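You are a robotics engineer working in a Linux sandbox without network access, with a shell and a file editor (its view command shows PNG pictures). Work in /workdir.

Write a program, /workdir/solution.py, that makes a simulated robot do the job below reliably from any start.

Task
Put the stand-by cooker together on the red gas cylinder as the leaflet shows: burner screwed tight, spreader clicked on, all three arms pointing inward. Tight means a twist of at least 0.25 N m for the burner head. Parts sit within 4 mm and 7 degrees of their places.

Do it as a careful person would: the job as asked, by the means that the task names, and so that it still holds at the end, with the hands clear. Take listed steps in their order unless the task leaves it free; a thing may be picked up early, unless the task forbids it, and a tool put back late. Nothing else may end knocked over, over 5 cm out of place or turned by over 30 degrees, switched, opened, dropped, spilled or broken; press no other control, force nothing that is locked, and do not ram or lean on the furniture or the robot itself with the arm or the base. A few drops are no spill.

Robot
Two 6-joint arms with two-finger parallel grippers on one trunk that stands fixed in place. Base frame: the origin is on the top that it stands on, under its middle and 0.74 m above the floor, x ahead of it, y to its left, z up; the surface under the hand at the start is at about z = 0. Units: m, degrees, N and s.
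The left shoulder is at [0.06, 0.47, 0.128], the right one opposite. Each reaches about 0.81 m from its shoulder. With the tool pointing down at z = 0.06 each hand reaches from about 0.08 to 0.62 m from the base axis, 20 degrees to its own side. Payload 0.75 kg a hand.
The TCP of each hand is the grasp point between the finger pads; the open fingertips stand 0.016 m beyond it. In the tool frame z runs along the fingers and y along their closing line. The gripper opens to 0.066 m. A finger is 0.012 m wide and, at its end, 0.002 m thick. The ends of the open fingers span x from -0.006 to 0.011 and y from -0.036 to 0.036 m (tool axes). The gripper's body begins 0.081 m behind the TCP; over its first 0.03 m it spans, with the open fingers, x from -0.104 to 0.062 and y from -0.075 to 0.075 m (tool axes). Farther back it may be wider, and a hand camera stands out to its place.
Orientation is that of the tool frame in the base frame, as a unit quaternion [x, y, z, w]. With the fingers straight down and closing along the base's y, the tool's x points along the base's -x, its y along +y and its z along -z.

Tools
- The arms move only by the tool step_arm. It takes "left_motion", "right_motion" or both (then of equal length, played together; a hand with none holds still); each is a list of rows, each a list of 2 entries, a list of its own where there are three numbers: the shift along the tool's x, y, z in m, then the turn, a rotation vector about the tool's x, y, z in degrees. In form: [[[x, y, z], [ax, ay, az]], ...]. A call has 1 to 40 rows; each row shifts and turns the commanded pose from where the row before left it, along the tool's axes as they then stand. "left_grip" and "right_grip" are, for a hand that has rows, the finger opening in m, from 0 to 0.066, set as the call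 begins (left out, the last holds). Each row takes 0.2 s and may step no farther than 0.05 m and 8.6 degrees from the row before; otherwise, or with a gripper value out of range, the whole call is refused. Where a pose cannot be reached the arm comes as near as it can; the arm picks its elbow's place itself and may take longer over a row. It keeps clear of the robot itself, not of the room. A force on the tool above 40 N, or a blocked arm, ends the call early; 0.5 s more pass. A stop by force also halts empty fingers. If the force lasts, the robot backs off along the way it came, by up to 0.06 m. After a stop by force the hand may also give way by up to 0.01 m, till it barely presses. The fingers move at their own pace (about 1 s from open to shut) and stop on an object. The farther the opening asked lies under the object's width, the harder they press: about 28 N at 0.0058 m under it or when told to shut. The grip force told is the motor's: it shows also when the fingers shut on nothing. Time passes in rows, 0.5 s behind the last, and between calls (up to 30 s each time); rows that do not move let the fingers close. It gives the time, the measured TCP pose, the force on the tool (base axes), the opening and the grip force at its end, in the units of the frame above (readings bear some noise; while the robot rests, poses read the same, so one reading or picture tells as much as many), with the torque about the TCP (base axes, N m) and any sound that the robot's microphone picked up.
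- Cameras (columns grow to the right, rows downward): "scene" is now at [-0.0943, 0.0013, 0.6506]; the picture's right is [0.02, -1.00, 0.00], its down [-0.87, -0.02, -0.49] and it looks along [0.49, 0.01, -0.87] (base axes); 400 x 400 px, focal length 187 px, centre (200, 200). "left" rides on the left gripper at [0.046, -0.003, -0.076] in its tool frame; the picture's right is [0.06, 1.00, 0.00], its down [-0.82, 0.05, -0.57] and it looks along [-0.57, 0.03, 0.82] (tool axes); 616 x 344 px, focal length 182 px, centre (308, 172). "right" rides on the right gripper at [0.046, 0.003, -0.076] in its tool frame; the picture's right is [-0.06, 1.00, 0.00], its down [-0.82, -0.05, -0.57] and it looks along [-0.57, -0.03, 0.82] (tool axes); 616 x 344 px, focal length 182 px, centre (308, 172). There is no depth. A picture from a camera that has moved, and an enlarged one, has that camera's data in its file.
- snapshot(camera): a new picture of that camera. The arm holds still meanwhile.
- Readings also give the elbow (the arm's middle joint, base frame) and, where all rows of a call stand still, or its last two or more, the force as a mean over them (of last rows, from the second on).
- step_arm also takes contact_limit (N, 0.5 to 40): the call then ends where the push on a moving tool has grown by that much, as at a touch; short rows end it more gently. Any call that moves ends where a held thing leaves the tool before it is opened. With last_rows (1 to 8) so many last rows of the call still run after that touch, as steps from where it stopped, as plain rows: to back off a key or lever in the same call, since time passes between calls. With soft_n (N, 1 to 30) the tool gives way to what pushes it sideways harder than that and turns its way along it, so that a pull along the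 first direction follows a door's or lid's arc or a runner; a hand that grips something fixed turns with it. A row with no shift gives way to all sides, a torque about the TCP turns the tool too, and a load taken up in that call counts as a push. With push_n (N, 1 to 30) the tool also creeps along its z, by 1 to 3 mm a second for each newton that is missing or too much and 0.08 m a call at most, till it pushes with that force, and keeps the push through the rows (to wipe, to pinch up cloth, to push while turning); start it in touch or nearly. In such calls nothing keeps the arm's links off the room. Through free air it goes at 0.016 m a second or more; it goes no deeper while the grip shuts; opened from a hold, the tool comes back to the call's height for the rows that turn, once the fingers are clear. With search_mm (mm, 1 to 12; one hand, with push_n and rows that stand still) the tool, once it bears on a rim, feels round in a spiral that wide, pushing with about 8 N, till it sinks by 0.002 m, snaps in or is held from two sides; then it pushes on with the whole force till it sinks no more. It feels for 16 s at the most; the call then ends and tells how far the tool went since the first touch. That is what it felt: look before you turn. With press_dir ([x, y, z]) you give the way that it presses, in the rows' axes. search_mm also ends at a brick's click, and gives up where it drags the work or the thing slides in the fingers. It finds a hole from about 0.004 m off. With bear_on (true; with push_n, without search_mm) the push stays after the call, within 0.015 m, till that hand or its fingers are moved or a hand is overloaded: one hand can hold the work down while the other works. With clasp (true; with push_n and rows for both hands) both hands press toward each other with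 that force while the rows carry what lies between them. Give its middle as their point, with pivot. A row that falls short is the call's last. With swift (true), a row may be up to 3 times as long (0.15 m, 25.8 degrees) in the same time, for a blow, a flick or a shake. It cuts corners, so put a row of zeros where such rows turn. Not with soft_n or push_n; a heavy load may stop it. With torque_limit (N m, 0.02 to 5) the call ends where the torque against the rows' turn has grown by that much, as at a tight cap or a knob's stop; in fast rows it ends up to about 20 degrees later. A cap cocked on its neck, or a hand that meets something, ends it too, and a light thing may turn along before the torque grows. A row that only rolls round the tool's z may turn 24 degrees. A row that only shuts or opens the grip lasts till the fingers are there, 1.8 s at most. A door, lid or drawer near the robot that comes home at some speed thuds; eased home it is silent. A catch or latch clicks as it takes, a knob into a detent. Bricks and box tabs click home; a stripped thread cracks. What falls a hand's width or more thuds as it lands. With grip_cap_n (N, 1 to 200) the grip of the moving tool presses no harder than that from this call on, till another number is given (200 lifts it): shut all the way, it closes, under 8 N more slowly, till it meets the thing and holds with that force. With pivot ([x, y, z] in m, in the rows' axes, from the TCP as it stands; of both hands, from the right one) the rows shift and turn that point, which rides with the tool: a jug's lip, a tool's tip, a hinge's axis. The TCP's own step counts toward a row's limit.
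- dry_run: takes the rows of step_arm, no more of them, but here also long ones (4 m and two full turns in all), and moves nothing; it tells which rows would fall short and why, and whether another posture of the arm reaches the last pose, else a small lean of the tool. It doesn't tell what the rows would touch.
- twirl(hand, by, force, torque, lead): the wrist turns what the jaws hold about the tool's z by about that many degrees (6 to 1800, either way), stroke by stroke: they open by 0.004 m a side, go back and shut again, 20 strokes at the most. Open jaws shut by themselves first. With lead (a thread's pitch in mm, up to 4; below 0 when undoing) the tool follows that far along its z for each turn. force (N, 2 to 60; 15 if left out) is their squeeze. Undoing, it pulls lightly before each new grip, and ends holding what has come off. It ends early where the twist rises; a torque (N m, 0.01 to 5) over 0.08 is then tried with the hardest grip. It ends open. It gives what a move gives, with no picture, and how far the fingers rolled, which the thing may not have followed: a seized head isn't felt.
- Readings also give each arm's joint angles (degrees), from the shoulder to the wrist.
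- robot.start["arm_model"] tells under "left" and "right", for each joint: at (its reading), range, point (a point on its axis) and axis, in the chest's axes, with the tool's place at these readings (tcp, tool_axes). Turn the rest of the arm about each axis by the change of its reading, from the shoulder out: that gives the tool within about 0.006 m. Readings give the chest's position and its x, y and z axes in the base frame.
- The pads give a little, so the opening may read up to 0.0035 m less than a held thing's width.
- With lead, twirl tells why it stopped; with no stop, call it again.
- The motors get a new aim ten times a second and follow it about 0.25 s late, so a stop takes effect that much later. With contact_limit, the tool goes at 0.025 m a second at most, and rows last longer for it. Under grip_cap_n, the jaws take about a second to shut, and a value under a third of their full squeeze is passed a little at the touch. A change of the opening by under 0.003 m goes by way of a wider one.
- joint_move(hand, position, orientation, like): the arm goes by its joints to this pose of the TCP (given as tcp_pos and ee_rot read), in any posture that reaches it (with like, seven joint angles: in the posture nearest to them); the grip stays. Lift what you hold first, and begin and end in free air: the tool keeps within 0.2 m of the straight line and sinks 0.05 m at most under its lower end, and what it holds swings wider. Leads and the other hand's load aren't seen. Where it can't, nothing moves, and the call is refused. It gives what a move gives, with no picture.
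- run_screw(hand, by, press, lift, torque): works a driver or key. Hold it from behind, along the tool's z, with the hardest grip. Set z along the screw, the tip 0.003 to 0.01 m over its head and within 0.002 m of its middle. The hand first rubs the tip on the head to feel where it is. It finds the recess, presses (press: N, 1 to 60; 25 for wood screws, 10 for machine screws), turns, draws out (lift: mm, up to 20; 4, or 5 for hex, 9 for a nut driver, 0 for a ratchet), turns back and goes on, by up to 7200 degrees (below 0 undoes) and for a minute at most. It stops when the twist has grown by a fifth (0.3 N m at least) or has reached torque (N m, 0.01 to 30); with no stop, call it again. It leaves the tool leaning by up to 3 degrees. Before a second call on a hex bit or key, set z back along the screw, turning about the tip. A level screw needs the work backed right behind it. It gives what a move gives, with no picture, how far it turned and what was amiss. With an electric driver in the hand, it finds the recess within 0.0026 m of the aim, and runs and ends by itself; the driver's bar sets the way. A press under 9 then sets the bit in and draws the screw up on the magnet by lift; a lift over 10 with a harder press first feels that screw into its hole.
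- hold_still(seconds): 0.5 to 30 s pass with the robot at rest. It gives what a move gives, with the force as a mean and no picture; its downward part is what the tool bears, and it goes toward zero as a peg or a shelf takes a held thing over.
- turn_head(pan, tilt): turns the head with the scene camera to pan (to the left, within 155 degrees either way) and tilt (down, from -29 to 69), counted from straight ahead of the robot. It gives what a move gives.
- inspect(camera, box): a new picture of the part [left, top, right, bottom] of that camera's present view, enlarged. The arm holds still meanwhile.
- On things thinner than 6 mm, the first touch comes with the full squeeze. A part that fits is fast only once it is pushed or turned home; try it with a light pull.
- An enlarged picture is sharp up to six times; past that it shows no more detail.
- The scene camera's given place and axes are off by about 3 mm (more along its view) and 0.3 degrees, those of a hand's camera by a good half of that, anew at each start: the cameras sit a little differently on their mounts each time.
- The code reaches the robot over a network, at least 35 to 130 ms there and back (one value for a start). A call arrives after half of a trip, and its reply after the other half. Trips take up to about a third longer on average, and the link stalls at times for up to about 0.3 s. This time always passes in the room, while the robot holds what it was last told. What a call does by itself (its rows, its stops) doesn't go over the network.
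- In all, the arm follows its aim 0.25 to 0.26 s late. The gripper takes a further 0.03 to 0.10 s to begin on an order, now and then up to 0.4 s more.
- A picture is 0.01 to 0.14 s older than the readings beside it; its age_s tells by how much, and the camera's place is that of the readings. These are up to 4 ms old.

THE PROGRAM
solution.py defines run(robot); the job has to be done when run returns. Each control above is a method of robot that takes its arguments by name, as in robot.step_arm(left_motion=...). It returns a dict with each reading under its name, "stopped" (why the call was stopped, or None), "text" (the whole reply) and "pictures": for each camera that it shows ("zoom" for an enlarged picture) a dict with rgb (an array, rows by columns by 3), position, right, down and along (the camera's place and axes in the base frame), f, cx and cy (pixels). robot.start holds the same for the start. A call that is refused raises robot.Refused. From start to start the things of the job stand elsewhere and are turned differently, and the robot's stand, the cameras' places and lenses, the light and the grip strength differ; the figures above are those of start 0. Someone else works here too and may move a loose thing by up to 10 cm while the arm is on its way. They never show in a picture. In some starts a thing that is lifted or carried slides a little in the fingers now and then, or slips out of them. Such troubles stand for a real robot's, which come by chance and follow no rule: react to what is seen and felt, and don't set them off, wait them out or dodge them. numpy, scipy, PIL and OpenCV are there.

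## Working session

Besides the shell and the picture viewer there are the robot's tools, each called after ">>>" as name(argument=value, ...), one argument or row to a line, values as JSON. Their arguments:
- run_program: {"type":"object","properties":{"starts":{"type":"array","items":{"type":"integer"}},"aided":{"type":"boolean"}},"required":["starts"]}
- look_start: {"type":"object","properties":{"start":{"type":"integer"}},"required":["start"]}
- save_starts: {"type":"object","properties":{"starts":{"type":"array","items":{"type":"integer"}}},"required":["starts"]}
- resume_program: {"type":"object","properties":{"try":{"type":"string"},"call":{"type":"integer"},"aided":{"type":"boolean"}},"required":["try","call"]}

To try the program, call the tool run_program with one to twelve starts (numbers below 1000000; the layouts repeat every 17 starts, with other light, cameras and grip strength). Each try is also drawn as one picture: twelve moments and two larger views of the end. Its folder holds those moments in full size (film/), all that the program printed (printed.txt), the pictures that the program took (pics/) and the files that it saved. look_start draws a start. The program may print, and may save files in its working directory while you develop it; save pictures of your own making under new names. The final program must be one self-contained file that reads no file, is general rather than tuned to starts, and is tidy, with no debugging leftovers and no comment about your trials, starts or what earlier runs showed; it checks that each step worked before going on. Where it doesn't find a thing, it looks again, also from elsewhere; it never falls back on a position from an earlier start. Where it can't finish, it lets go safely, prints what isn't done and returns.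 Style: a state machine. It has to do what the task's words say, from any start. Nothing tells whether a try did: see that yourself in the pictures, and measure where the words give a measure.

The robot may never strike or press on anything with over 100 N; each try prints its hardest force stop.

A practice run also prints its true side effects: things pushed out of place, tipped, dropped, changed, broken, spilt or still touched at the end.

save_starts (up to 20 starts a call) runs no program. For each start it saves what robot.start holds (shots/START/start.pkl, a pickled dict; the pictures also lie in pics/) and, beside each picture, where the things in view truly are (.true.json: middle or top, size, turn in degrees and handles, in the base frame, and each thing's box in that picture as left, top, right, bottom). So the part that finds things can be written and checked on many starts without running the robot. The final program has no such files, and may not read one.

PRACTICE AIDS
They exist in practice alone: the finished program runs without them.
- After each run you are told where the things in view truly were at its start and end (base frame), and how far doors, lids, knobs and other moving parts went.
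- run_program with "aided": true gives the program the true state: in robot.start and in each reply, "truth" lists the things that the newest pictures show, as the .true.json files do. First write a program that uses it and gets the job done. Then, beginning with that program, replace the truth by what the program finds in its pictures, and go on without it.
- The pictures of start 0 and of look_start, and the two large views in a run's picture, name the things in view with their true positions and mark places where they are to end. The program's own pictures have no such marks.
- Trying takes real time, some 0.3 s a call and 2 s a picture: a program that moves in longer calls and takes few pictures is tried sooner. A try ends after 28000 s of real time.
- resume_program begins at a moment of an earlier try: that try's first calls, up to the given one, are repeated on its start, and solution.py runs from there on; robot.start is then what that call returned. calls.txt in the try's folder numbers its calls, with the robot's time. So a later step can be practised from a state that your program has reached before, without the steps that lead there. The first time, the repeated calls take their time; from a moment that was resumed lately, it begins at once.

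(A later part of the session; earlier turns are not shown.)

```bash
cd /workdir; ls; ls dev; wc -l dev/p*.py solution.py; cat dev/build.sh; cat dev/tp.sh
```

```text
dev
pics
runs
shots
solution.py
start0
all.py
base.py
build.sh
e1.py
e2.py
e3.py
e4.py
e5.py
ed.py
h0.py
lg.sh
mont.py
old
p10_geom.py
p20_shape.py
p30_parts.py
p40_fit.py
p50_kin.py
p60_hand.py
p70_plan.py
p80_scene.py
p90_moves.py
p95_job.py
pm.py
snap.py
t1.py
t2.py
t_det.py
t_det2.py
t_det3.py
t_det4.py
t_plan.py
t_reach.py
t_tune.py
t_tune2.py
t_tune3.py
tp.sh
util.py
vs.py
x0.py
x1.py
x2.py
x3.py
x4.py
x5.py
xlog.py
xres.py
    97 dev/p10_geom.py
   174 dev/p20_shape.py
    79 dev/p30_parts.py
   312 dev/p40_fit.py
    60 dev/p50_kin.py
   250 dev/p60_hand.py
    81 dev/p70_plan.py
   320 dev/p80_scene.py
   150 dev/p90_moves.py
   393 dev/p95_job.py
    13 dev/pm.py
  2050 solution.py
  3979 total
#!/bin/bash
cd /workdir; cat dev/p[0-9]*_*.py "$@" > solution.py; python3 -c "import ast;ast.parse(open('solution.py').read())"
python3 t_plan.py 0 1 2 3 4 5 6 7 8 > /tmp/a.txt 2>&1 & python3 t_plan.py 9 10 11 12 13 14 15 16 > /tmp/b.txt 2>&1; wait; cat /tmp/a.txt /tmp/b.txt | grep -v 'leaflet True'
```

```bash
cd /workdir/dev; cat p10_geom.py p20_shape.py p30_parts.py
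```

```text
"""Puts the stand-by gas cooker together: wind shield, burner head, flame spreader, three arms.

The program is a state machine (see Job).  Parts and hands are located by fitting the outlines of
their shapes to the edges in the pictures of the three cameras.  Lengths are in metres.
"""
import heapq
import itertools
import re
from collections import Counter, namedtuple

import cv2
import numpy as np
from scipy.optimize import least_squares
from scipy.spatial import ConvexHull
from scipy.spatial.transform import Rotation

MM = 0.001
DEG = np.pi / 180
UP = np.array([0.0, 0.0, 1.0])


# ---------------------------------------------------------------------------- poses

def pose(p=(0, 0, 0), rotvec=(0, 0, 0)):
    T = np.eye(4)
    T[:3, :3] = cv2.Rodrigues(np.array(rotvec, float))[0]
    T[:3, 3] = p
    return T


def shift(x=0.0, y=0.0, z=0.0):
    return pose((x, y, z))


def turn(axis, degrees):
    return pose(rotvec=np.eye(3)['xyz'.index(axis)] * degrees * DEG)


def inv(T):
    U = np.eye(4)
    U[:3, :3] = T[:3, :3].T
    U[:3, 3] = -T[:3, :3].T @ T[:3, 3]
    return U


def apply(T, points):
    return np.asarray(points) @ T[:3, :3].T + T[:3, 3]


def rotvec(T):
    return Rotation.from_matrix(T[:3, :3]).as_rotvec()


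def unit(v):
    return v / (np.linalg.norm(v, axis=-1, keepdims=True) + 1e-12)


def dot(a, b):
    return (a * b).sum(-1)


def angle(a, b):
    return np.arccos(np.clip(dot(unit(a), unit(b)), -1, 1)) / DEG


def heading(v):
    return np.arctan2(v[1], v[0]) / DEG


def wrap(degrees, period=360):
    return (degrees + period / 2) % period - period / 2


def aligning(a, b):
    """The least rotation that takes direction a to direction b."""
    axis = np.cross(a, b)
    if np.linalg.norm(axis) < 1e-9:
        axis = np.cross(a, [0.6, 0.8, 0.1])
    return pose(rotvec=unit(axis) * angle(a, b) * DEG)


def about(point, T):
    """The rotation T, made about a point."""
    return pose(point) @ T @ pose(-np.asarray(point))


def gap(A, B):
    """Distance and angle (degrees) between two poses."""
    return np.linalg.norm(A[:3, 3] - B[:3, 3]), np.linalg.norm(rotvec(inv(A) @ B)) / DEG


def between(A, B, share):
    T = A @ pose(rotvec=rotvec(inv(A) @ B) * share)
    T[:3, 3] = A[:3, 3] + share * (B[:3, 3] - A[:3, 3])
    return T


# ---------------------------------------------------------------------------- shapes

# The way in which the colour changes on stepping from the background onto a part.
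ANY, RED, DARK, BRASS, GREY = (0, 0, 0), (0.8, -0.5, -0.3), (-0.6, -0.6, -0.6), (0.3, 0.4, -0.85), (-0.85, -0.1, 0.5)
# Hues, as the ranges of log(red / green) and log(green / blue).
GREY_HUE, BRASS_HUE = ((-0.2, 0.25), (-0.15, 0.19)), ((0.0, 0.5), (0.45, 2.0))


class Shape:
    """A solid, kept as triangles (what it hides), sharp edges and turned faces (its outline) and blocks."""

    def __init__(self, hue=None):
        self.hue = hue
        self.triangles = np.zeros((0, 3, 3))
        self.edges = np.zeros((0, 17))  # point, tangent, two face normals, tone, convex, weight
        self.turned = []
        self.blocks = []

    def block(self, z0, z1, a=0.0, b=0.0, r=0.0, T=np.eye(4), wall=np.inf):
        """Adds room (mm) to keep out of: a box of half sides a and b, grown by r round its z; solid, or just a wall."""
        self.blocks.append((T @ shift(z=(z0 + z1) / 2 * MM), np.array([a, b, (z1 - z0) / 2]) * MM, r * MM, wall * MM))
        return self

    @property
    def corners(self):
        return self.triangles.reshape(-1, 3)

    @property
    def middle(self):
        return (self.corners.min(0) + self.corners.max(0)) / 2

    @property
    def skin(self):
        """Points spread over the solid's edges."""
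        return self.edges[np.unique(np.round(self.edges[:, :3] / 0.012), axis=0, return_index=True)[1], :3]

    def add(self, other, T):
        """Adds another shape at a pose."""
        self.triangles = np.vstack([self.triangles, apply(T, other.triangles)])
        e = other.edges
        self._add_edges(T, e[:, :3], e[:, 3:6], e[:, 6:9], e[:, 9:12], e[:, 12:15], e[:, 15:16], e[:, 16:])
        self.turned += [(T @ place, *rest) for place, *rest in other.turned]
        self.blocks += [(T @ place, *rest) for place, *rest in other.blocks]
        return self

    def _add_edges(self, T, points, tangents, n1, n2, tone, convex, weight):
        R, rows = T[:3, :3].T, np.ones((len(points), 1))
        self.edges = np.vstack([self.edges, np.hstack([
            apply(T, points), rows * tangents @ R, rows * n1 @ R, rows * n2 @ R,
            rows * tone, rows * convex, rows * weight])])

    def _add_line(self, T, a, b, n1, n2, tone, convex, weight, step):
        count = max(1, round(np.linalg.norm(b - a) / (step * MM)))
        s = (np.arange(count)[:, None] + 1) / (count + 1)
        self._add_edges(T, a + s * (b - a), unit(b - a), n1, n2, tone, convex, weight)

    def _add_quads(self, T, a, b, c, d):
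        quads = apply(T, np.stack([a, b, c, d], -2).reshape(-1, 4, 3))
        self.triangles = np.vstack([self.triangles, quads[:, [0, 1, 2]], quads[:, [0, 2, 3]]])

    def lathe(self, profile, tone, T=np.eye(4), step=1.5, weight=1.0, sides=24):
        """Adds a turned solid.  The profile (radius, height in mm) has the solid on its left."""
        profile = np.array(profile, float) * MM
        along = unit(np.diff(profile, axis=0))
        normals = along[:, ::-1] * [1, -1]

        def swept(rz, phi):
            return np.stack([rz[0] * np.cos(phi), rz[0] * np.sin(phi), rz[1] + 0 * phi], -1)

        rings = np.array([swept(p, np.linspace(0, 2 * np.pi, sides + 1)) for p in profile])
        self._add_quads(T, rings[:-1, :-1], rings[:-1, 1:], rings[1:, 1:], rings[1:, :-1])
        first, last = normals.copy(), normals.copy()
        for i in range(1, len(profile) - 1):
            if angle(normals[i - 1], normals[i]) < 25:
                last[i - 1] = first[i] = unit(normals[i - 1] + normals[i])
                continue
            phi = np.linspace(0, 2 * np.pi, max(20, int(2 * np.pi * profile[i, 0] / (step * MM))), endpoint=False)
            self._add_edges(T, swept(profile[i], phi), swept((1, 0), phi + np.pi / 2), swept(normals[i - 1], phi),
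                            swept(normals[i], phi), tone, along[i] @ normals[i - 1] < 0, weight)
        samples = []
        for i in range(len(along)):
            count = max(1, round(np.linalg.norm(profile[i + 1] - profile[i]) / (0.05 * step * MM)))
            s = (np.arange(count)[:, None] + 0.5) / count
            samples.append(np.hstack([profile[i] * (1 - s) + profile[i + 1] * s, first[i] * (1 - s) + last[i] * s]))
        self.turned.append((T, np.vstack(samples), tone, weight, step * MM))
        return self

    def prism(self, polygon, z0, z1, tone, T=np.eye(4), step=1.5, weight=1.0, caps=(0, 1), lid=None):
        """Adds a polygon (mm; solid on its left, seen whole from its first corner) drawn out along z.

        caps tells which ends have edges; a lid (a second polygon) makes the far end a ring."""
        low, high = (np.c_[polygon, np.full(len(polygon), z)] * MM for z in (z0, z1))
        low2, high2 = np.roll(low, -1, 0), np.roll(high, -1, 0)
        self._add_quads(T, low, low2, high2, high)
        if lid is None:
            for ring, ring2 in ((low, low2), (high, high2)):
                self._add_quads(T, ring, ring2, 0 * ring + ring[0], 0 * ring + ring[0])
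        elif len(lid):
            inner = np.c_[lid, np.full(len(lid), z1)] * MM
            self._add_quads(T, high, high2, np.roll(inner, -1, 0), inner)
        along = unit(low2 - low)
        normals = np.cross(along, UP)

        for i in range(len(polygon)):
            if angle(normals[i - 1], normals[i]) > 25:
                self._add_line(T, low[i], high[i], normals[i - 1], normals[i], tone, along[i] @ normals[i - 1] < 0, weight, step)
            if 0 in caps:
                self._add_line(T, low[i], low2[i], normals[i], -UP, tone, True, weight, step)
            if 1 in caps:
                self._add_line(T, high[i], high2[i], normals[i], UP, tone, True, weight, step)
        return self

    def hull(self, corners, tone, step=1.5, weight=1.0):
        """Adds the convex solid round some corners (mm)."""
        hull = ConvexHull(np.array(corners, float) * MM)
        self.triangles = np.vstack([self.triangles, hull.points[hull.simplices]])
        for i, neighbours in enumerate(hull.neighbors):
            for k, j in enumerate(neighbours):
                n1, n2 = hull.equations[[i, j], :3]
                if i < j and angle(n1, n2) > 25 and weight:
                    a, b = hull.points[np.delete(hull.simplices[i], k)]
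                    self._add_line(np.eye(4), a, b, n1, n2, tone, True, weight, step)
        return self

    def outline(self, eye):
        """The edges that face an eye: points, normals of their sight planes, tones and weights."""
        points, tangents, n1, n2, tones = (self.edges[:, k:k + 3] for k in range(0, 15, 3))
        convex, sight = self.edges[:, 15] > 0, unit(eye - points)
        front1, front2 = dot(n1, sight) > 0, dot(n2, sight) > 0
        planes = unit(np.cross(tangents, sight))
        planes *= np.where(dot(planes, n1 + n2) < 0, -1, 1)[:, None]
        rim = front1 != front2
        rows = [np.hstack([points, planes, tones * rim[:, None], self.edges[:, 16:] * np.where(rim, 1, 0.6)[:, None]])
                [np.where(convex, front1 | front2, front1 & front2)]]
        for T, samples, tone, weight, step in self.turned:
            x, y, z = apply(inv(T), eye)
            r, h, nr, nz = samples.T
            cos = (nr * r + nz * (h - z)) / (np.maximum(nr, 1e-9) * np.hypot(x, y) + 1e-12)
            r, h, nr, nz, cos = np.vstack([samples.T, cos])[:, (np.abs(cos) < 1) & (nr > 0.01)]
            half = np.arccos(cos)
            strides = np.sqrt(np.diff(r) ** 2 + np.diff(h) ** 2 + (np.diff(half) * r[1:]) ** 2)
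            spaced = np.nonzero(np.diff(np.round(np.cumsum(np.minimum(strides / step, 1)))))[0]
            r, h, nr, nz, half = (values[spaced] for values in (r, h, nr, nz, half))
            for side in (-1, 1):
                phi = np.arctan2(y, x) + side * half
                c, s, ones = np.cos(phi), np.sin(phi), np.ones((len(phi), 1))
                rows.append(np.hstack([apply(T, np.c_[r * c, r * s, h]), unit(np.c_[nr * c, nr * s, nz]) @ T[:3, :3].T,
                                       ones * tone, ones * weight]))
        rows = np.vstack(rows)
        return rows[rows[:, 9] > 0]


def rectangle(a, b):
    return [(-a, -b), (a, -b), (a, b), (-a, b)]


def hidden(points, triangles, margin=2 * MM):
    """Which points lie behind a triangle; both are in the frame of a camera."""
    triangles = triangles[triangles[:, :, 2].min(1) > 0.005]
    flat = (triangles[:, :, :2] / triangles[:, :, 2:]).astype(np.float32)
    spots = (points[:, :2] / points[:, 2:]).astype(np.float32)
    low, high = flat.min(1), flat.max(1)
    i, j = np.nonzero((spots[:, :1] >= low[:, 0]) & (spots[:, :1] <= high[:, 0])
                      & (spots[:, 1:] >= low[:, 1]) & (spots[:, 1:] <= high[:, 1]))
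    arms = flat[j] - spots[i, None]
    areas = arms[:, [1, 2, 0], 0] * arms[:, [2, 0, 1], 1] - arms[:, [1, 2, 0], 1] * arms[:, [2, 0, 1], 0]
    total = areas.sum(1, keepdims=True)
    shares = areas / np.where(np.abs(total) < 1e-12, np.nan, total)
    covers = (shares > -1e-4).all(1) & (dot(shares, 1 / triangles[j, :, 2]) * (points[i, 2] - margin) > 1)
    result = np.zeros(len(points), bool)
    result[i[covers]] = True
    return result


def make_cylinder():
    body = [(56, 14.4), (68, 17.8), (77.5, 22.1), (85.8, 25.9), (89.6, 33.1), (91, 42), (90.7, 85), (88.9, 96.4),
            (84.4, 104.5), (77.5, 111.4), (68.2, 117.5), (55.9, 121.6), (41.4, 124.9), (24, 126.8), (0, 127.5)]
    s = Shape().lathe(body, RED, step=2.5, weight=0.5, sides=32)
    s.lathe([(12, 126), (12, 158), (0, 158)], ANY, sides=12).lathe([(4.6, 158), (4.3, 178), (0, 178)], ANY, sides=8)
    return s.block(0, 102, r=90).block(0, 115, r=78).block(0, 126, r=56).block(0, 154, r=58).block(0, 178, r=12)


def make_socket():
    s = Shape().prism(rectangle(8.2, 7), 116, 158, RED, caps=(1,), lid=rectangle(5.5, 4.5)).block(100, 158, 8, 7)
    return s.prism(rectangle(5.5, 4.5)[::-1], 157, 158, ANY, caps=(1,), lid=(), weight=1.5)


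def make_shield():
    profile = [(6, 0), (28.5, 0), (56, 19), (56, 33), (54, 33), (54, 20), (28, 2), (6, 2), (6, 0)]
    return Shape(GREY_HUE).lathe(profile, GREY, step=2.5, sides=32).block(0, 12, r=42).block(10, 33, r=56, wall=4)


def make_head():
    profile = [(0, 0), (9.7, 0), (9.7, 25), (26, 37), (26, 57), (4, 57), (4, 63), (0, 63)]
    return Shape(GREY_HUE).lathe(profile, GREY).block(0, 63, r=4).block(0, 30, r=12).block(30, 57, r=24)


def make_spreader():
    s = Shape(BRASS_HUE).lathe([(0, 0), (20.4, 0), (20.4, 8.7)], BRASS, weight=0.5).block(0, 12, r=22)
    return s.lathe([(0, 8.7), (21.9, 8.7), (21.9, 11.6), (0, 11.6)], BRASS)


def make_arm():
    """A pot support arm: its foot at the origin, its bar along x."""
    profile = [(5, 94.5), (12.5, 101.3), (42, 106), (42, 115), (-1.7, 115), (-5, 111.7), (-5, 0), (5, 0)]
    s = Shape(GREY_HUE).prism(profile, -4, 4, DARK, turn('x', 90))
    return s.block(0, 115, 5, 4).block(103, 115, 23.5, 4, T=shift(18.5 * MM))


def make_holder():
    T = shift(14 * MM)
    s = Shape().prism(rectangle(45.7, 85.7), 0, 12, ANY, T, step=4, weight=0.5).block(0, 12, 45, 85, T=T)
    for y in (-55, 0, 55):
        T = shift(y=y * MM)
        s.prism(rectangle(11, 10), 12, 51, ANY, T, step=2.5, weight=0.5, caps=(1,), lid=rectangle(5.5, 4.5))
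        s.block(0, 51, 11, 10, T=T)
    return s


def make_leaflet():
    """The leaflet's printed face, leaning back from its foot; other leaflets may stand beside it."""
    T = turn('y', 20)
    return Shape().prism(rectangle(0.5, 210), 0, 282, ANY, T, step=8).block(0, 290, 100, 700, T=T @ shift(0.1))


def make_stand():
    """The robot's own fixed parts: the head's pole and the arms' bases."""
    s = Shape().block(0, 700, r=30).block(0, 70, r=50)
    for y in (-0.47, 0.47):
        s.block(0, 150, r=60, T=shift(0.06, y)).block(0, 20, r=95, T=shift(0.06, y))
    return s


def make_fingers(width):
    s = Shape()
    tip = [(-2.2, 0.3, 1.3, 16.5), (7.9, 0.3, 1.3, 16.5), (19.4, 2.8, 21.4, -37), (-18.4, 3.9, 21.4, -37)]
    root = [(20, 4, 26, -36), (-19, 4, 23, -37), (27, 5, 29, -42), (27, 5, 29, -52), (-26, 5, 29, -52), (20, 6, 27, -72), (-20, 6, 27, -72)]
    for side, (corners, weight) in itertools.product((-1, 1), ((tip, 1), (root, 0))):
        s.hull([(x, side * (y + width / 2 / MM), z) for x, *ys, z in corners for y in ys], DARK, 1.0, weight)
    s.edges = s.edges[s.edges[:, 2] > -30 * MM]
    return s


def hand_balls(width):
    """Balls (x, y, z, radius) in the tool's frame that take in the fingers, the gripper and its cameras."""
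    levels = [(16, -3, 8, 2), (3, -7, 11, 6), (-10, -10, 14, 11), (-23, -14, 17, 16), (-37, -19, 20, 23), (-50, -26, 27, 29), (-68, -20, 20, 27)]
    fingers = [(x, side * (width / 2 / MM + y), z, 0) for z, x0, x1, thick in levels
               for x in (x0, (x0 + x1) / 2, x1) for y in (thick / 6, thick) for side in (-1, 1)]
    rail = [(0, y, -92, 21) for y in range(-60, 61, 20)]
    cameras = [(50, 0, -84, 14), (30, 0, -88, 10), (-80, -12, -120, 25), (-80, 12, -120, 25), (-45, 0, -130, 22)]
    return np.array(fingers + rail + cameras + [(0, 0, z, 36) for z in (-120, -145, -170, -200)]) * MM
```

```bash
cd /workdir/dev; cat p40_fit.py p50_kin.py
```

```text
# ---------------------------------------------------------------------------- fitting shapes to pictures

class Body:
    """Something with an uncertain pose T in the frame of its parent; doubt is in mm and degrees."""

    def __init__(self, shape, T, doubt=None, parent=None):
        self.shape, self.parent = shape, parent
        self.expect(T, doubt)

    def expect(self, T, doubt=None):
        self.T, self.prior = T.copy(), T.copy()
        self.doubt = None
        if doubt is not None:
            shifts, turns = (np.maximum(np.ones(3) * d, 1e-3) for d in doubt)
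            self.doubt = np.r_[shifts * MM, turns * DEG]
        return self

    def place(self, T, parent=...):
        """Puts the body at a pose in the base frame, if told so with a new parent."""
        if parent is not ...:
            self.parent = parent
        self.expect(T if self.parent is None else inv(self.parent.world) @ T)

    @property
    def world(self):
        return self.T if self.parent is None else self.parent.world @ self.T

    @property
    def chain(self):
        return [self] + ([] if self.parent is None else self.parent.chain)

    @property
    def surprise(self):
        """The pose's departure from the expected one, in standard deviations."""
        D = inv(self.prior) @ self.T
        return np.r_[D[:3, 3], rotvec(D)] / self.doubt


def camera_pose(picture):
    T = pose(picture['position'])
    T[:3, :3] = Rotation.from_matrix(np.stack([picture[k] for k in ('right', 'down', 'along')], 1)).as_matrix()
    return T


def sample(image, pixels):
    """The image's values at pixel positions of any shape."""
    flat = (pixels.reshape(-1, 2) - 0.5).astype(np.float32)
    padded = np.vstack([flat, np.zeros((-len(flat) % 256, 2), np.float32)]).reshape(-1, 256, 2)
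    values = cv2.remap(image, padded, None, cv2.INTER_LINEAR, borderMode=cv2.BORDER_CONSTANT)
    return values.reshape(len(padded) * 256, -1)[:len(flat)].reshape(pixels.shape[:-1] + (-1,))


class View:
    """A picture, and the body that carried its camera."""

    def __init__(self, picture, carrier, mount):
        self.rgb, self.f = picture['rgb'], picture['f']
        self.centre = np.array([picture['cx'], picture['cy']])
        self.size = np.array(self.rgb.shape[1::-1])
        self.carrier, self.mount = carrier, mount
        self._slopes = {}

    @property
    def camera(self):
        return self.carrier.world @ self.mount

    def reduced(self, scale):
        rgb = cv2.resize(self.rgb, None, fx=scale, fy=scale, interpolation=cv2.INTER_AREA)
        cx, cy = self.centre * scale
        return View(dict(rgb=rgb, f=self.f * scale, cx=cx, cy=cy), self.carrier, self.mount)

    def pixels(self, local):
        return self.centre + self.f * local[..., :2] / np.maximum(local[..., 2:], 1e-3)

    def project(self, points):
        return self.pixels(apply(inv(self.camera), points))

    def holds(self, pixels, border=3):
        return ((pixels > border) & (pixels < self.size - border)).all(-1)

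    def on_plane(self, pixels, height):
        """Where the sight lines through pixels meet a level plane."""
        C = self.camera
        rays = np.concatenate([(pixels - self.centre) / self.f, np.ones_like(pixels[..., :1])], -1) @ C[:3, :3].T
        return C[:3, 3] + rays * (height - C[2, 3]) / np.minimum(rays[..., 2:], -1e-3)

    def contrast(self, pixels, normals, tones, blur=1.0):
        """How clear an edge with these normals is at these pixels: (0 to 1, steepness)."""
        if blur not in self._slopes:
            smooth = cv2.GaussianBlur(self.rgb.astype(np.float32), (0, 0), blur)
            self._slopes[blur] = (cv2.Sobel(smooth, -1, 1, 0, scale=blur / 8), cv2.Sobel(smooth, -1, 0, 1, scale=blur / 8),
                                  cv2.GaussianBlur(smooth.mean(2), (0, 0), 2 * blur))
        gx, gy, light = (sample(image, pixels) for image in self._slopes[blur])
        nx, ny = normals[..., :1].astype(np.float32), normals[..., 1:].astype(np.float32)
        across = gx * nx + gy * ny
        steep = np.sqrt(dot(across, across))
        along = gx * ny - gy * nx
        clear = np.maximum(steep - 1.5 * np.sqrt(dot(along, along)) - 0.4, 0) / (light[..., 0] + 30)
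        agrees = np.clip(1 - 2 * dot(across, tones.astype(np.float32)) / (steep + 1e-6), 0.3, 1)
        return agrees * clear / (clear + 0.03), steep

    def outline(self, body, others=(), border=-40):
        """The rows of a body's outline that this camera sees, with other bodies in the way."""
        to_camera = inv(self.camera)
        rows = body.shape.outline(apply(inv(body.world), self.camera[:3, 3]))
        local = apply(to_camera @ body.world, rows[:, :3])
        seen = (local[:, 2] > 0.01) & self.holds(self.pixels(local), border)
        for other in {body, *others}:
            if other.shape is not None and seen.any():
                seen[seen] = ~hidden(local[seen], apply(to_camera @ other.world, other.shape.triangles))
        return rows[seen]

    def marks(self, T, rows):
        """Pixels, pixel normals and depths of outline rows when their body is at T."""
        T = inv(self.camera) @ T
        local = apply(T, rows[:, :3])
        return self.pixels(local), unit((rows[:, 3:6] @ T[:3, :3].T)[:, :2]), local[:, 2]

    def edges_near(self, pixels, normals, tones, reach):
        """Up to four edges across each mark: their offsets along its normal and their clearness."""
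        stride = max(1.0, reach / 12)
        offsets = np.arange(-np.ceil(reach / stride) - 1, np.ceil(reach / stride) + 2) * stride
        clear, steep = self.contrast(pixels[:, None] + offsets[:, None] * normals[:, None], normals[:, None],
                                     tones[:, None], 1.0 if stride < 1.6 else 2.0)
        before, here, after = steep[:, :-2], steep[:, 1:-1], steep[:, 2:]
        clear = clear[:, 1:-1] * (here > before) * (here >= after) * self.holds(pixels)[:, None]
        peaks = offsets[1:-1] + stride * np.clip((after - before) / (2 * (2 * here - before - after) + 1e-6), -1, 1)
        best = np.argsort(-clear * np.exp(-(peaks / reach) ** 2), axis=1)[:, :4]
        return np.take_along_axis(peaks, best, 1), np.take_along_axis(clear, best, 1)

    def match(self, body, others=(), slack=0.5 * MM):
        """The share of a body's visible outline that lies on edges; a little outline counts for less."""
        rows = self.outline(body, others)
        pixels, normals, depth = self.marks(body.world, rows)
        weights = rows[:, 9] * self.holds(pixels)
        if weights.sum() < 5:
            return 0.0
        width = np.hypot(0.9, slack * self.f / depth)[:, None]
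        offsets, clear = self.edges_near(pixels, normals, rows[:, 6:9], max(3.0, 2 * width.max()))
        return (np.minimum(2 * clear, 1) * np.exp(-0.5 * (offsets / width) ** 2)).max(1) @ weights / max(weights.sum(), 50)

    def tint(self, hue):
        """How well each pixel has a hue."""
        red, green, blue = np.moveaxis(np.log(cv2.GaussianBlur(self.rgb, (0, 0), 1).astype(np.float32) + 8), 2, 0)
        return np.prod([np.clip(0.5 + np.minimum(value - low, high - value) / 0.12, 0, 1)
                        for value, (low, high) in zip((red - green, green - blue), hue)], axis=0)

    def cover(self, body, nearer_than=np.inf):
        """The pixels that a body covers."""
        mask, local = np.zeros(self.rgb.shape[:2], np.uint8), apply(inv(self.camera) @ body.world, body.shape.triangles)
        depths = local[:, :, 2]
        for triangle in self.pixels(local[(depths.min(1) > 0.005) & (depths.max(1) < nearer_than)]).astype(np.int32):
            cv2.fillConvexPoly(mask, triangle, 1)
        return mask

    def likeness(self, body, others=()):
        """The match of a body's outline, weighed by how its hue stands out from what is round it."""
        match = self.match(body, others)
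        if not body.shape.hue or not match:
            return match
        depth = apply(inv(self.camera) @ body.world, body.shape.middle)[2]
        inside = self.cover(body)
        away = cv2.distanceTransform(1 - inside, cv2.DIST_L2, 3) * depth / self.f
        outside = (away > 2 * MM) & (away < 10 * MM)
        for other in others:
            inside = inside & (1 - self.cover(other, depth))
            outside = outside & (1 - self.cover(other))
        tint = self.tint(body.shape.hue)
        within, without = ((tint * mask).sum() / (mask.sum() + 20) for mask in (inside, outside))
        return match * (0.5 + 0.7 * min(within / 0.75, 1) - 0.4 * without)


def fit(sightings, others=(), spreads=(4, 2, 1, 0.5), trust=1.0):
    """Moves the uncertain bodies and camera carriers till outlines lie on edges.

    sightings are (view, body) pairs; spreads tell, round by round, how far off (mm) an edge may be."""
    free = list(dict.fromkeys(b for view, body in sightings for b in body.chain + view.carrier.chain if b.doubt is not None))
    others = [*others, *(body for _, body in sightings)]
    for spread in spreads:
        found = []
        for view, body in sightings:
            rows = view.outline(body, others)
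            if len(rows) < 5:
                continue
            pixels, normals, depth = view.marks(body.world, rows)
            scale = MM * view.f / depth
            width = np.hypot(0.8, spread * scale)
            offsets, clear = view.edges_near(pixels, normals, rows[:, 6:9], max(3.0, 2.5 * np.median(width)))
            found.append((view, body, rows, normals, dot(pixels, normals)[:, None] + offsets, clear, width, np.hypot(1.0, 0.3 * scale)))
        for _ in range(4):
            doubts = np.concatenate([b.doubt for b in free])
            H, g = np.diag(doubts ** -2.0), -np.concatenate([b.surprise for b in free]) / doubts
            for view, body, rows, normals, targets, clear, width, noise in found:
                C, points = view.camera, apply(body.world, rows[:, :3])
                local = apply(inv(C), points)
                misses = targets - dot(view.pixels(local), normals)[:, None]
                votes = clear * np.exp(-0.5 * (misses / width[:, None]) ** 2)
                votes /= votes.sum(1, keepdims=True) + 0.2
                slope = np.c_[normals, -dot(normals, local[:, :2]) / local[:, 2]] * view.f / local[:, 2:] @ C[:3, :3].T
                J = np.zeros((len(rows), len(g)))
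                for k, b in enumerate(free):
                    sign = (b in body.chain) - (b in view.carrier.chain)
                    if sign:
                        W = b.world
                        J[:, 6 * k:6 * k + 6] = sign * np.c_[slope @ W[:3, :3], np.cross(points - W[:3, 3], slope) @ W[:3, :3]]
                weights = trust * rows[:, 9] / (noise * np.maximum(noise, width))
                H += J.T @ (J * (weights * votes.sum(1))[:, None])
                g += J.T @ (weights * dot(votes, misses))
            step = np.linalg.solve(H, g).reshape(-1, 6)
            for b, d in zip(free, step):
                b.T = b.T @ pose(d[:3], d[3:])


# ---------------------------------------------------------------------------- searching in pictures

class Sieve:
    """A reduced picture's edges, sorted by their direction, for trying an outline at very many poses."""

    WAYS = 16

    def __init__(self, view, pixels_apart):
        self.view, self.maps = view.reduced(min(1.0, 2.0 / pixels_apart)), {}

    def _map(self, tone):
        if tone not in self.maps:
            pixels = np.moveaxis(np.indices(self.view.size), 0, -1) + 0.5
            ways = np.arange(self.WAYS) * 2 * np.pi / self.WAYS
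            clear = np.array([self.view.contrast(pixels, np.array([np.cos(a), np.sin(a)]), np.array(tone))[0] for a in ways])
            clutter = cv2.GaussianBlur(clear.mean(0), (0, 0), 4)
            self.maps[tone] = np.pad(clear - clutter, ((0, 0), (1, 1), (1, 1)))
        return self.maps[tone]

    def scores(self, T, rows, shifts, marks=80):
        """How well outline rows lie on edges when their body, at T, is shifted by each of some shifts."""
        rows = rows[np.linspace(0, len(rows) - 1, min(marks, len(rows))).astype(int)]
        to_camera = inv(self.view.camera)
        normals = self.view.marks(T, rows)[1]
        ways = np.round(np.arctan2(normals[:, 1], normals[:, 0]) / (2 * np.pi) * self.WAYS).astype(int) % self.WAYS
        points, shifts = apply(to_camera @ T, rows[:, :3]), shifts @ to_camera[:3, :3].T
        scale = self.view.f / np.maximum(points[:, 2:] + shifts[:, 2], 0.01)
        u, v = (np.clip((points[:, k, None] + shifts[:, k]) * scale + self.view.centre[k] + 1, 0, self.view.size[k] + 1).astype(int)
                for k in (0, 1))
        return sum(row[9] * self._map(tuple(row[6:9]))[ways[i], u[i], v[i]] for i, row in enumerate(rows)) / rows[:, 9].sum()


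def leaders(scores, places, apart, count):
    """Indices of the best scores whose places lie apart."""
    chosen, scores = [], np.array(scores)
    while len(chosen) < count and scores.max() > 0:
        chosen.append(scores.argmax())
        scores[np.linalg.norm(places - places[chosen[-1]], axis=1) < apart] = 0
    return chosen


def grid(*ranges):
    """All combinations of values within +-reach at a step, for (reach, step) pairs."""
    values = [np.arange(-round(reach / step), round(reach / step) + 1) * step for reach, step in ranges]
    return np.stack(np.meshgrid(*values), -1).reshape(-1, len(ranges))


def sweep(view, shape, poses, shifts, step, doubt, others=(), count=6):
    """Tries a shape at some poses, each shifted by each of the shifts (a step apart).

    Gives the best few as (likeness, fitted body), the best first."""
    local = apply(inv(view.camera) @ pose(apply(poses[0], shape.middle)), shifts)
    wide = np.ptp(shifts, axis=0).max() > 0.2
    if wide:
        seen = (local[:, 2] > 0.02) & view.holds(view.pixels(local), -10)
        shifts, local = shifts[seen], local[seen]
    if not len(shifts):
        return []
    depth = max(np.median(local[:, 2]), 0.06)
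    sieve = Sieve(view, step * view.f / depth)
    scores = np.zeros((len(poses), len(shifts)))
    cells = np.unique(np.round(wide * (shifts - shifts.mean(0)) / (0.4 * depth)), axis=0, return_inverse=True)[1].ravel()
    for cell in range(cells.max() + 1):
        middle = shifts[cells == cell].mean(0)
        for k, T in enumerate(poses):
            rows = view.outline(Body(shape, pose(middle) @ T), () if wide else others, -400 if wide else -40)
            if len(rows) > 10:
                scores[k, cells == cell] = sieve.scores(pose(middle) @ T, rows, shifts[cells == cell] - middle)
    if shape.hue and wide:
        tint = cv2.GaussianBlur(sieve.view.tint(shape.hue), (0, 0), 0.01 * sieve.view.f / depth)
        scores *= 0.4 + sample(tint, sieve.view.pixels(local))[:, 0]
    k, i = np.unravel_index(np.argsort(-scores, axis=None)[:4000], scores.shape)
    marks = np.array([apply(T, shape.middle + np.diag(shape.corners.max(0) - shape.middle)) for T in poses])[k] + shifts[i, None]
    results = []
    for j in leaders(scores[k, i], marks.reshape(len(k), -1), 5 * step, count):
        body = Body(shape, pose(shifts[i[j]]) @ poses[k[j]], doubt)
        fit([(view, body)], others, (0.7 * step / MM, 0.4 * step / MM, 0.2 * step / MM))
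        results.append((view.likeness(body, others), body))
    return sorted(results, key=lambda result: -result[0])


def orient(view, body, others=(), reach=8.0):
    """Finds how a hand's camera is truly turned, to within reach degrees, from a body that it sees."""
    hand, C, rows = view.carrier, view.camera, view.outline(body, others)
    if len(rows) < 20:
        return 0.0
    sight = C @ aligning(UP, apply(inv(C) @ body.world, rows[:, :3].mean(0)))
    swings = grid((reach, 0.8), (reach, 0.8), (0.6 * reach, 1.6))
    turned = [sight @ pose(rotvec=swing * DEG) @ inv(sight) for swing in swings]
    sieve = Sieve(view, 0.8 * DEG * view.f)
    scores = [sieve.scores(T @ body.world, rows, np.zeros((1, 3)))[0] for T in turned]
    start, doubt, body.doubt, results = hand.T, body.doubt, None, []
    for i in leaders(scores, swings * [1, 1, 0.5], 1.6, 4):
        hand.T = inv(turned[i]) @ start
        fit([(view, body)], others, (5, 3, 2, 1.5, 1, 0.5))
        results.append((view.match(body, others), hand.T))
    body.doubt = doubt
    score, hand.T = max(results, key=lambda result: result[0], default=(0.0, start))
    return score
# ---------------------------------------------------------------------------- arm kinematics

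def turns(axis, degrees):
    """Rotation matrices about one axis for an array of angles."""
    c, s = np.cos(np.asarray(degrees) * DEG), np.sin(np.asarray(degrees) * DEG)
    k = 'xyz'.index(axis)
    i, j = (k + 1) % 3, (k + 2) % 3
    R = np.zeros(c.shape + (3, 3))
    R[..., k, k], R[..., i, i], R[..., j, j], R[..., j, i], R[..., i, j] = 1, c, c, s, -s
    return R


def downward(yaw=0.0, lean=0.0):
    """Fingers down, the camera's back toward the heading yaw; a lean swings the fingertips that way."""
    return turn('z', yaw) @ turn('y', 180 - lean)


class Linkage:
    """One arm's six joints (degrees): waist, shoulder, elbow, forearm roll, wrist pitch, wrist roll."""

    def __init__(self, model, chest):
        points = np.array(model['point'])
        self.limits = np.array(model['range'])[[0, 1, 3, 4, 5, 6]]
        self.shoulder = points[1] + chest
        self.side = np.sign(model['axis'][0][2])
        upper = points[3] - points[1]
        self.upper, self.fore = np.linalg.norm(upper), np.linalg.norm(points[5] - points[3])
        self.tool = np.linalg.norm(model['tcp'] - points[5])
        self.crook = angle(upper, UP) * np.sign(model['at'][1] + 11) - model['at'][1]

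    def links(self, q):
        """Elbow, wrist and tool pose for joint angles (or for rows of them)."""
        q = np.moveaxis(np.asarray(q, float), -1, 0)
        waist = turns('z', self.side * q[0])
        elbow = self.shoulder + (waist @ turns('y', q[1] + self.crook))[..., 2] * self.upper
        forearm = waist @ turns('y', q[1] + q[2] - 90)
        wrist = elbow + forearm[..., 0] * self.fore
        T = np.zeros(q[0].shape + (4, 4))
        T[..., :3, :3] = forearm @ turns('x', self.side * q[3]) @ turns('y', q[4]) @ turns('x', self.side * q[5]) @ turns('y', 90)
        T[..., :3, 3], T[..., 3, 3] = wrist + T[..., :3, 2] * self.tool, 1
        return elbow, wrist, T

    def forward(self, q):
        return self.links(q)[2]

    def inverse(self, T):
        """Joint angles (elbow up, wrist bent down) for tool poses; out of reach, the elbow gets under its limit."""
        d = T[..., :3, 3] - T[..., :3, 2] * self.tool - self.shoulder
        out, far = np.hypot(d[..., 0], d[..., 1]), np.linalg.norm(d, axis=-1)
        cos = (far ** 2 - self.upper ** 2 - self.fore ** 2) / (2 * self.upper * self.fore)
        bend = np.arccos(np.clip(cos, -1, 1))
        waist = np.arctan2(d[..., 1], d[..., 0]) / DEG
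        shoulder = (np.arctan2(out, d[..., 2]) - np.arctan2(self.fore * np.sin(bend), self.upper + self.fore * np.cos(bend))) / DEG - self.crook
        elbow = bend / DEG + self.crook
        W = np.swapaxes(turns('z', waist) @ turns('y', shoulder + elbow - 90), -1, -2) @ T[..., :3, :3] @ turns('y', -90)
        return np.stack([self.side * waist, shoulder, elbow - 1000 * np.maximum(cos - 1, 0),
                         self.side * np.arctan2(W[..., 1, 0], -W[..., 2, 0]) / DEG, np.arccos(np.clip(W[..., 0, 0], -1, 1)) / DEG,
                         self.side * np.arctan2(W[..., 0, 1], W[..., 0, 2]) / DEG], -1)
```

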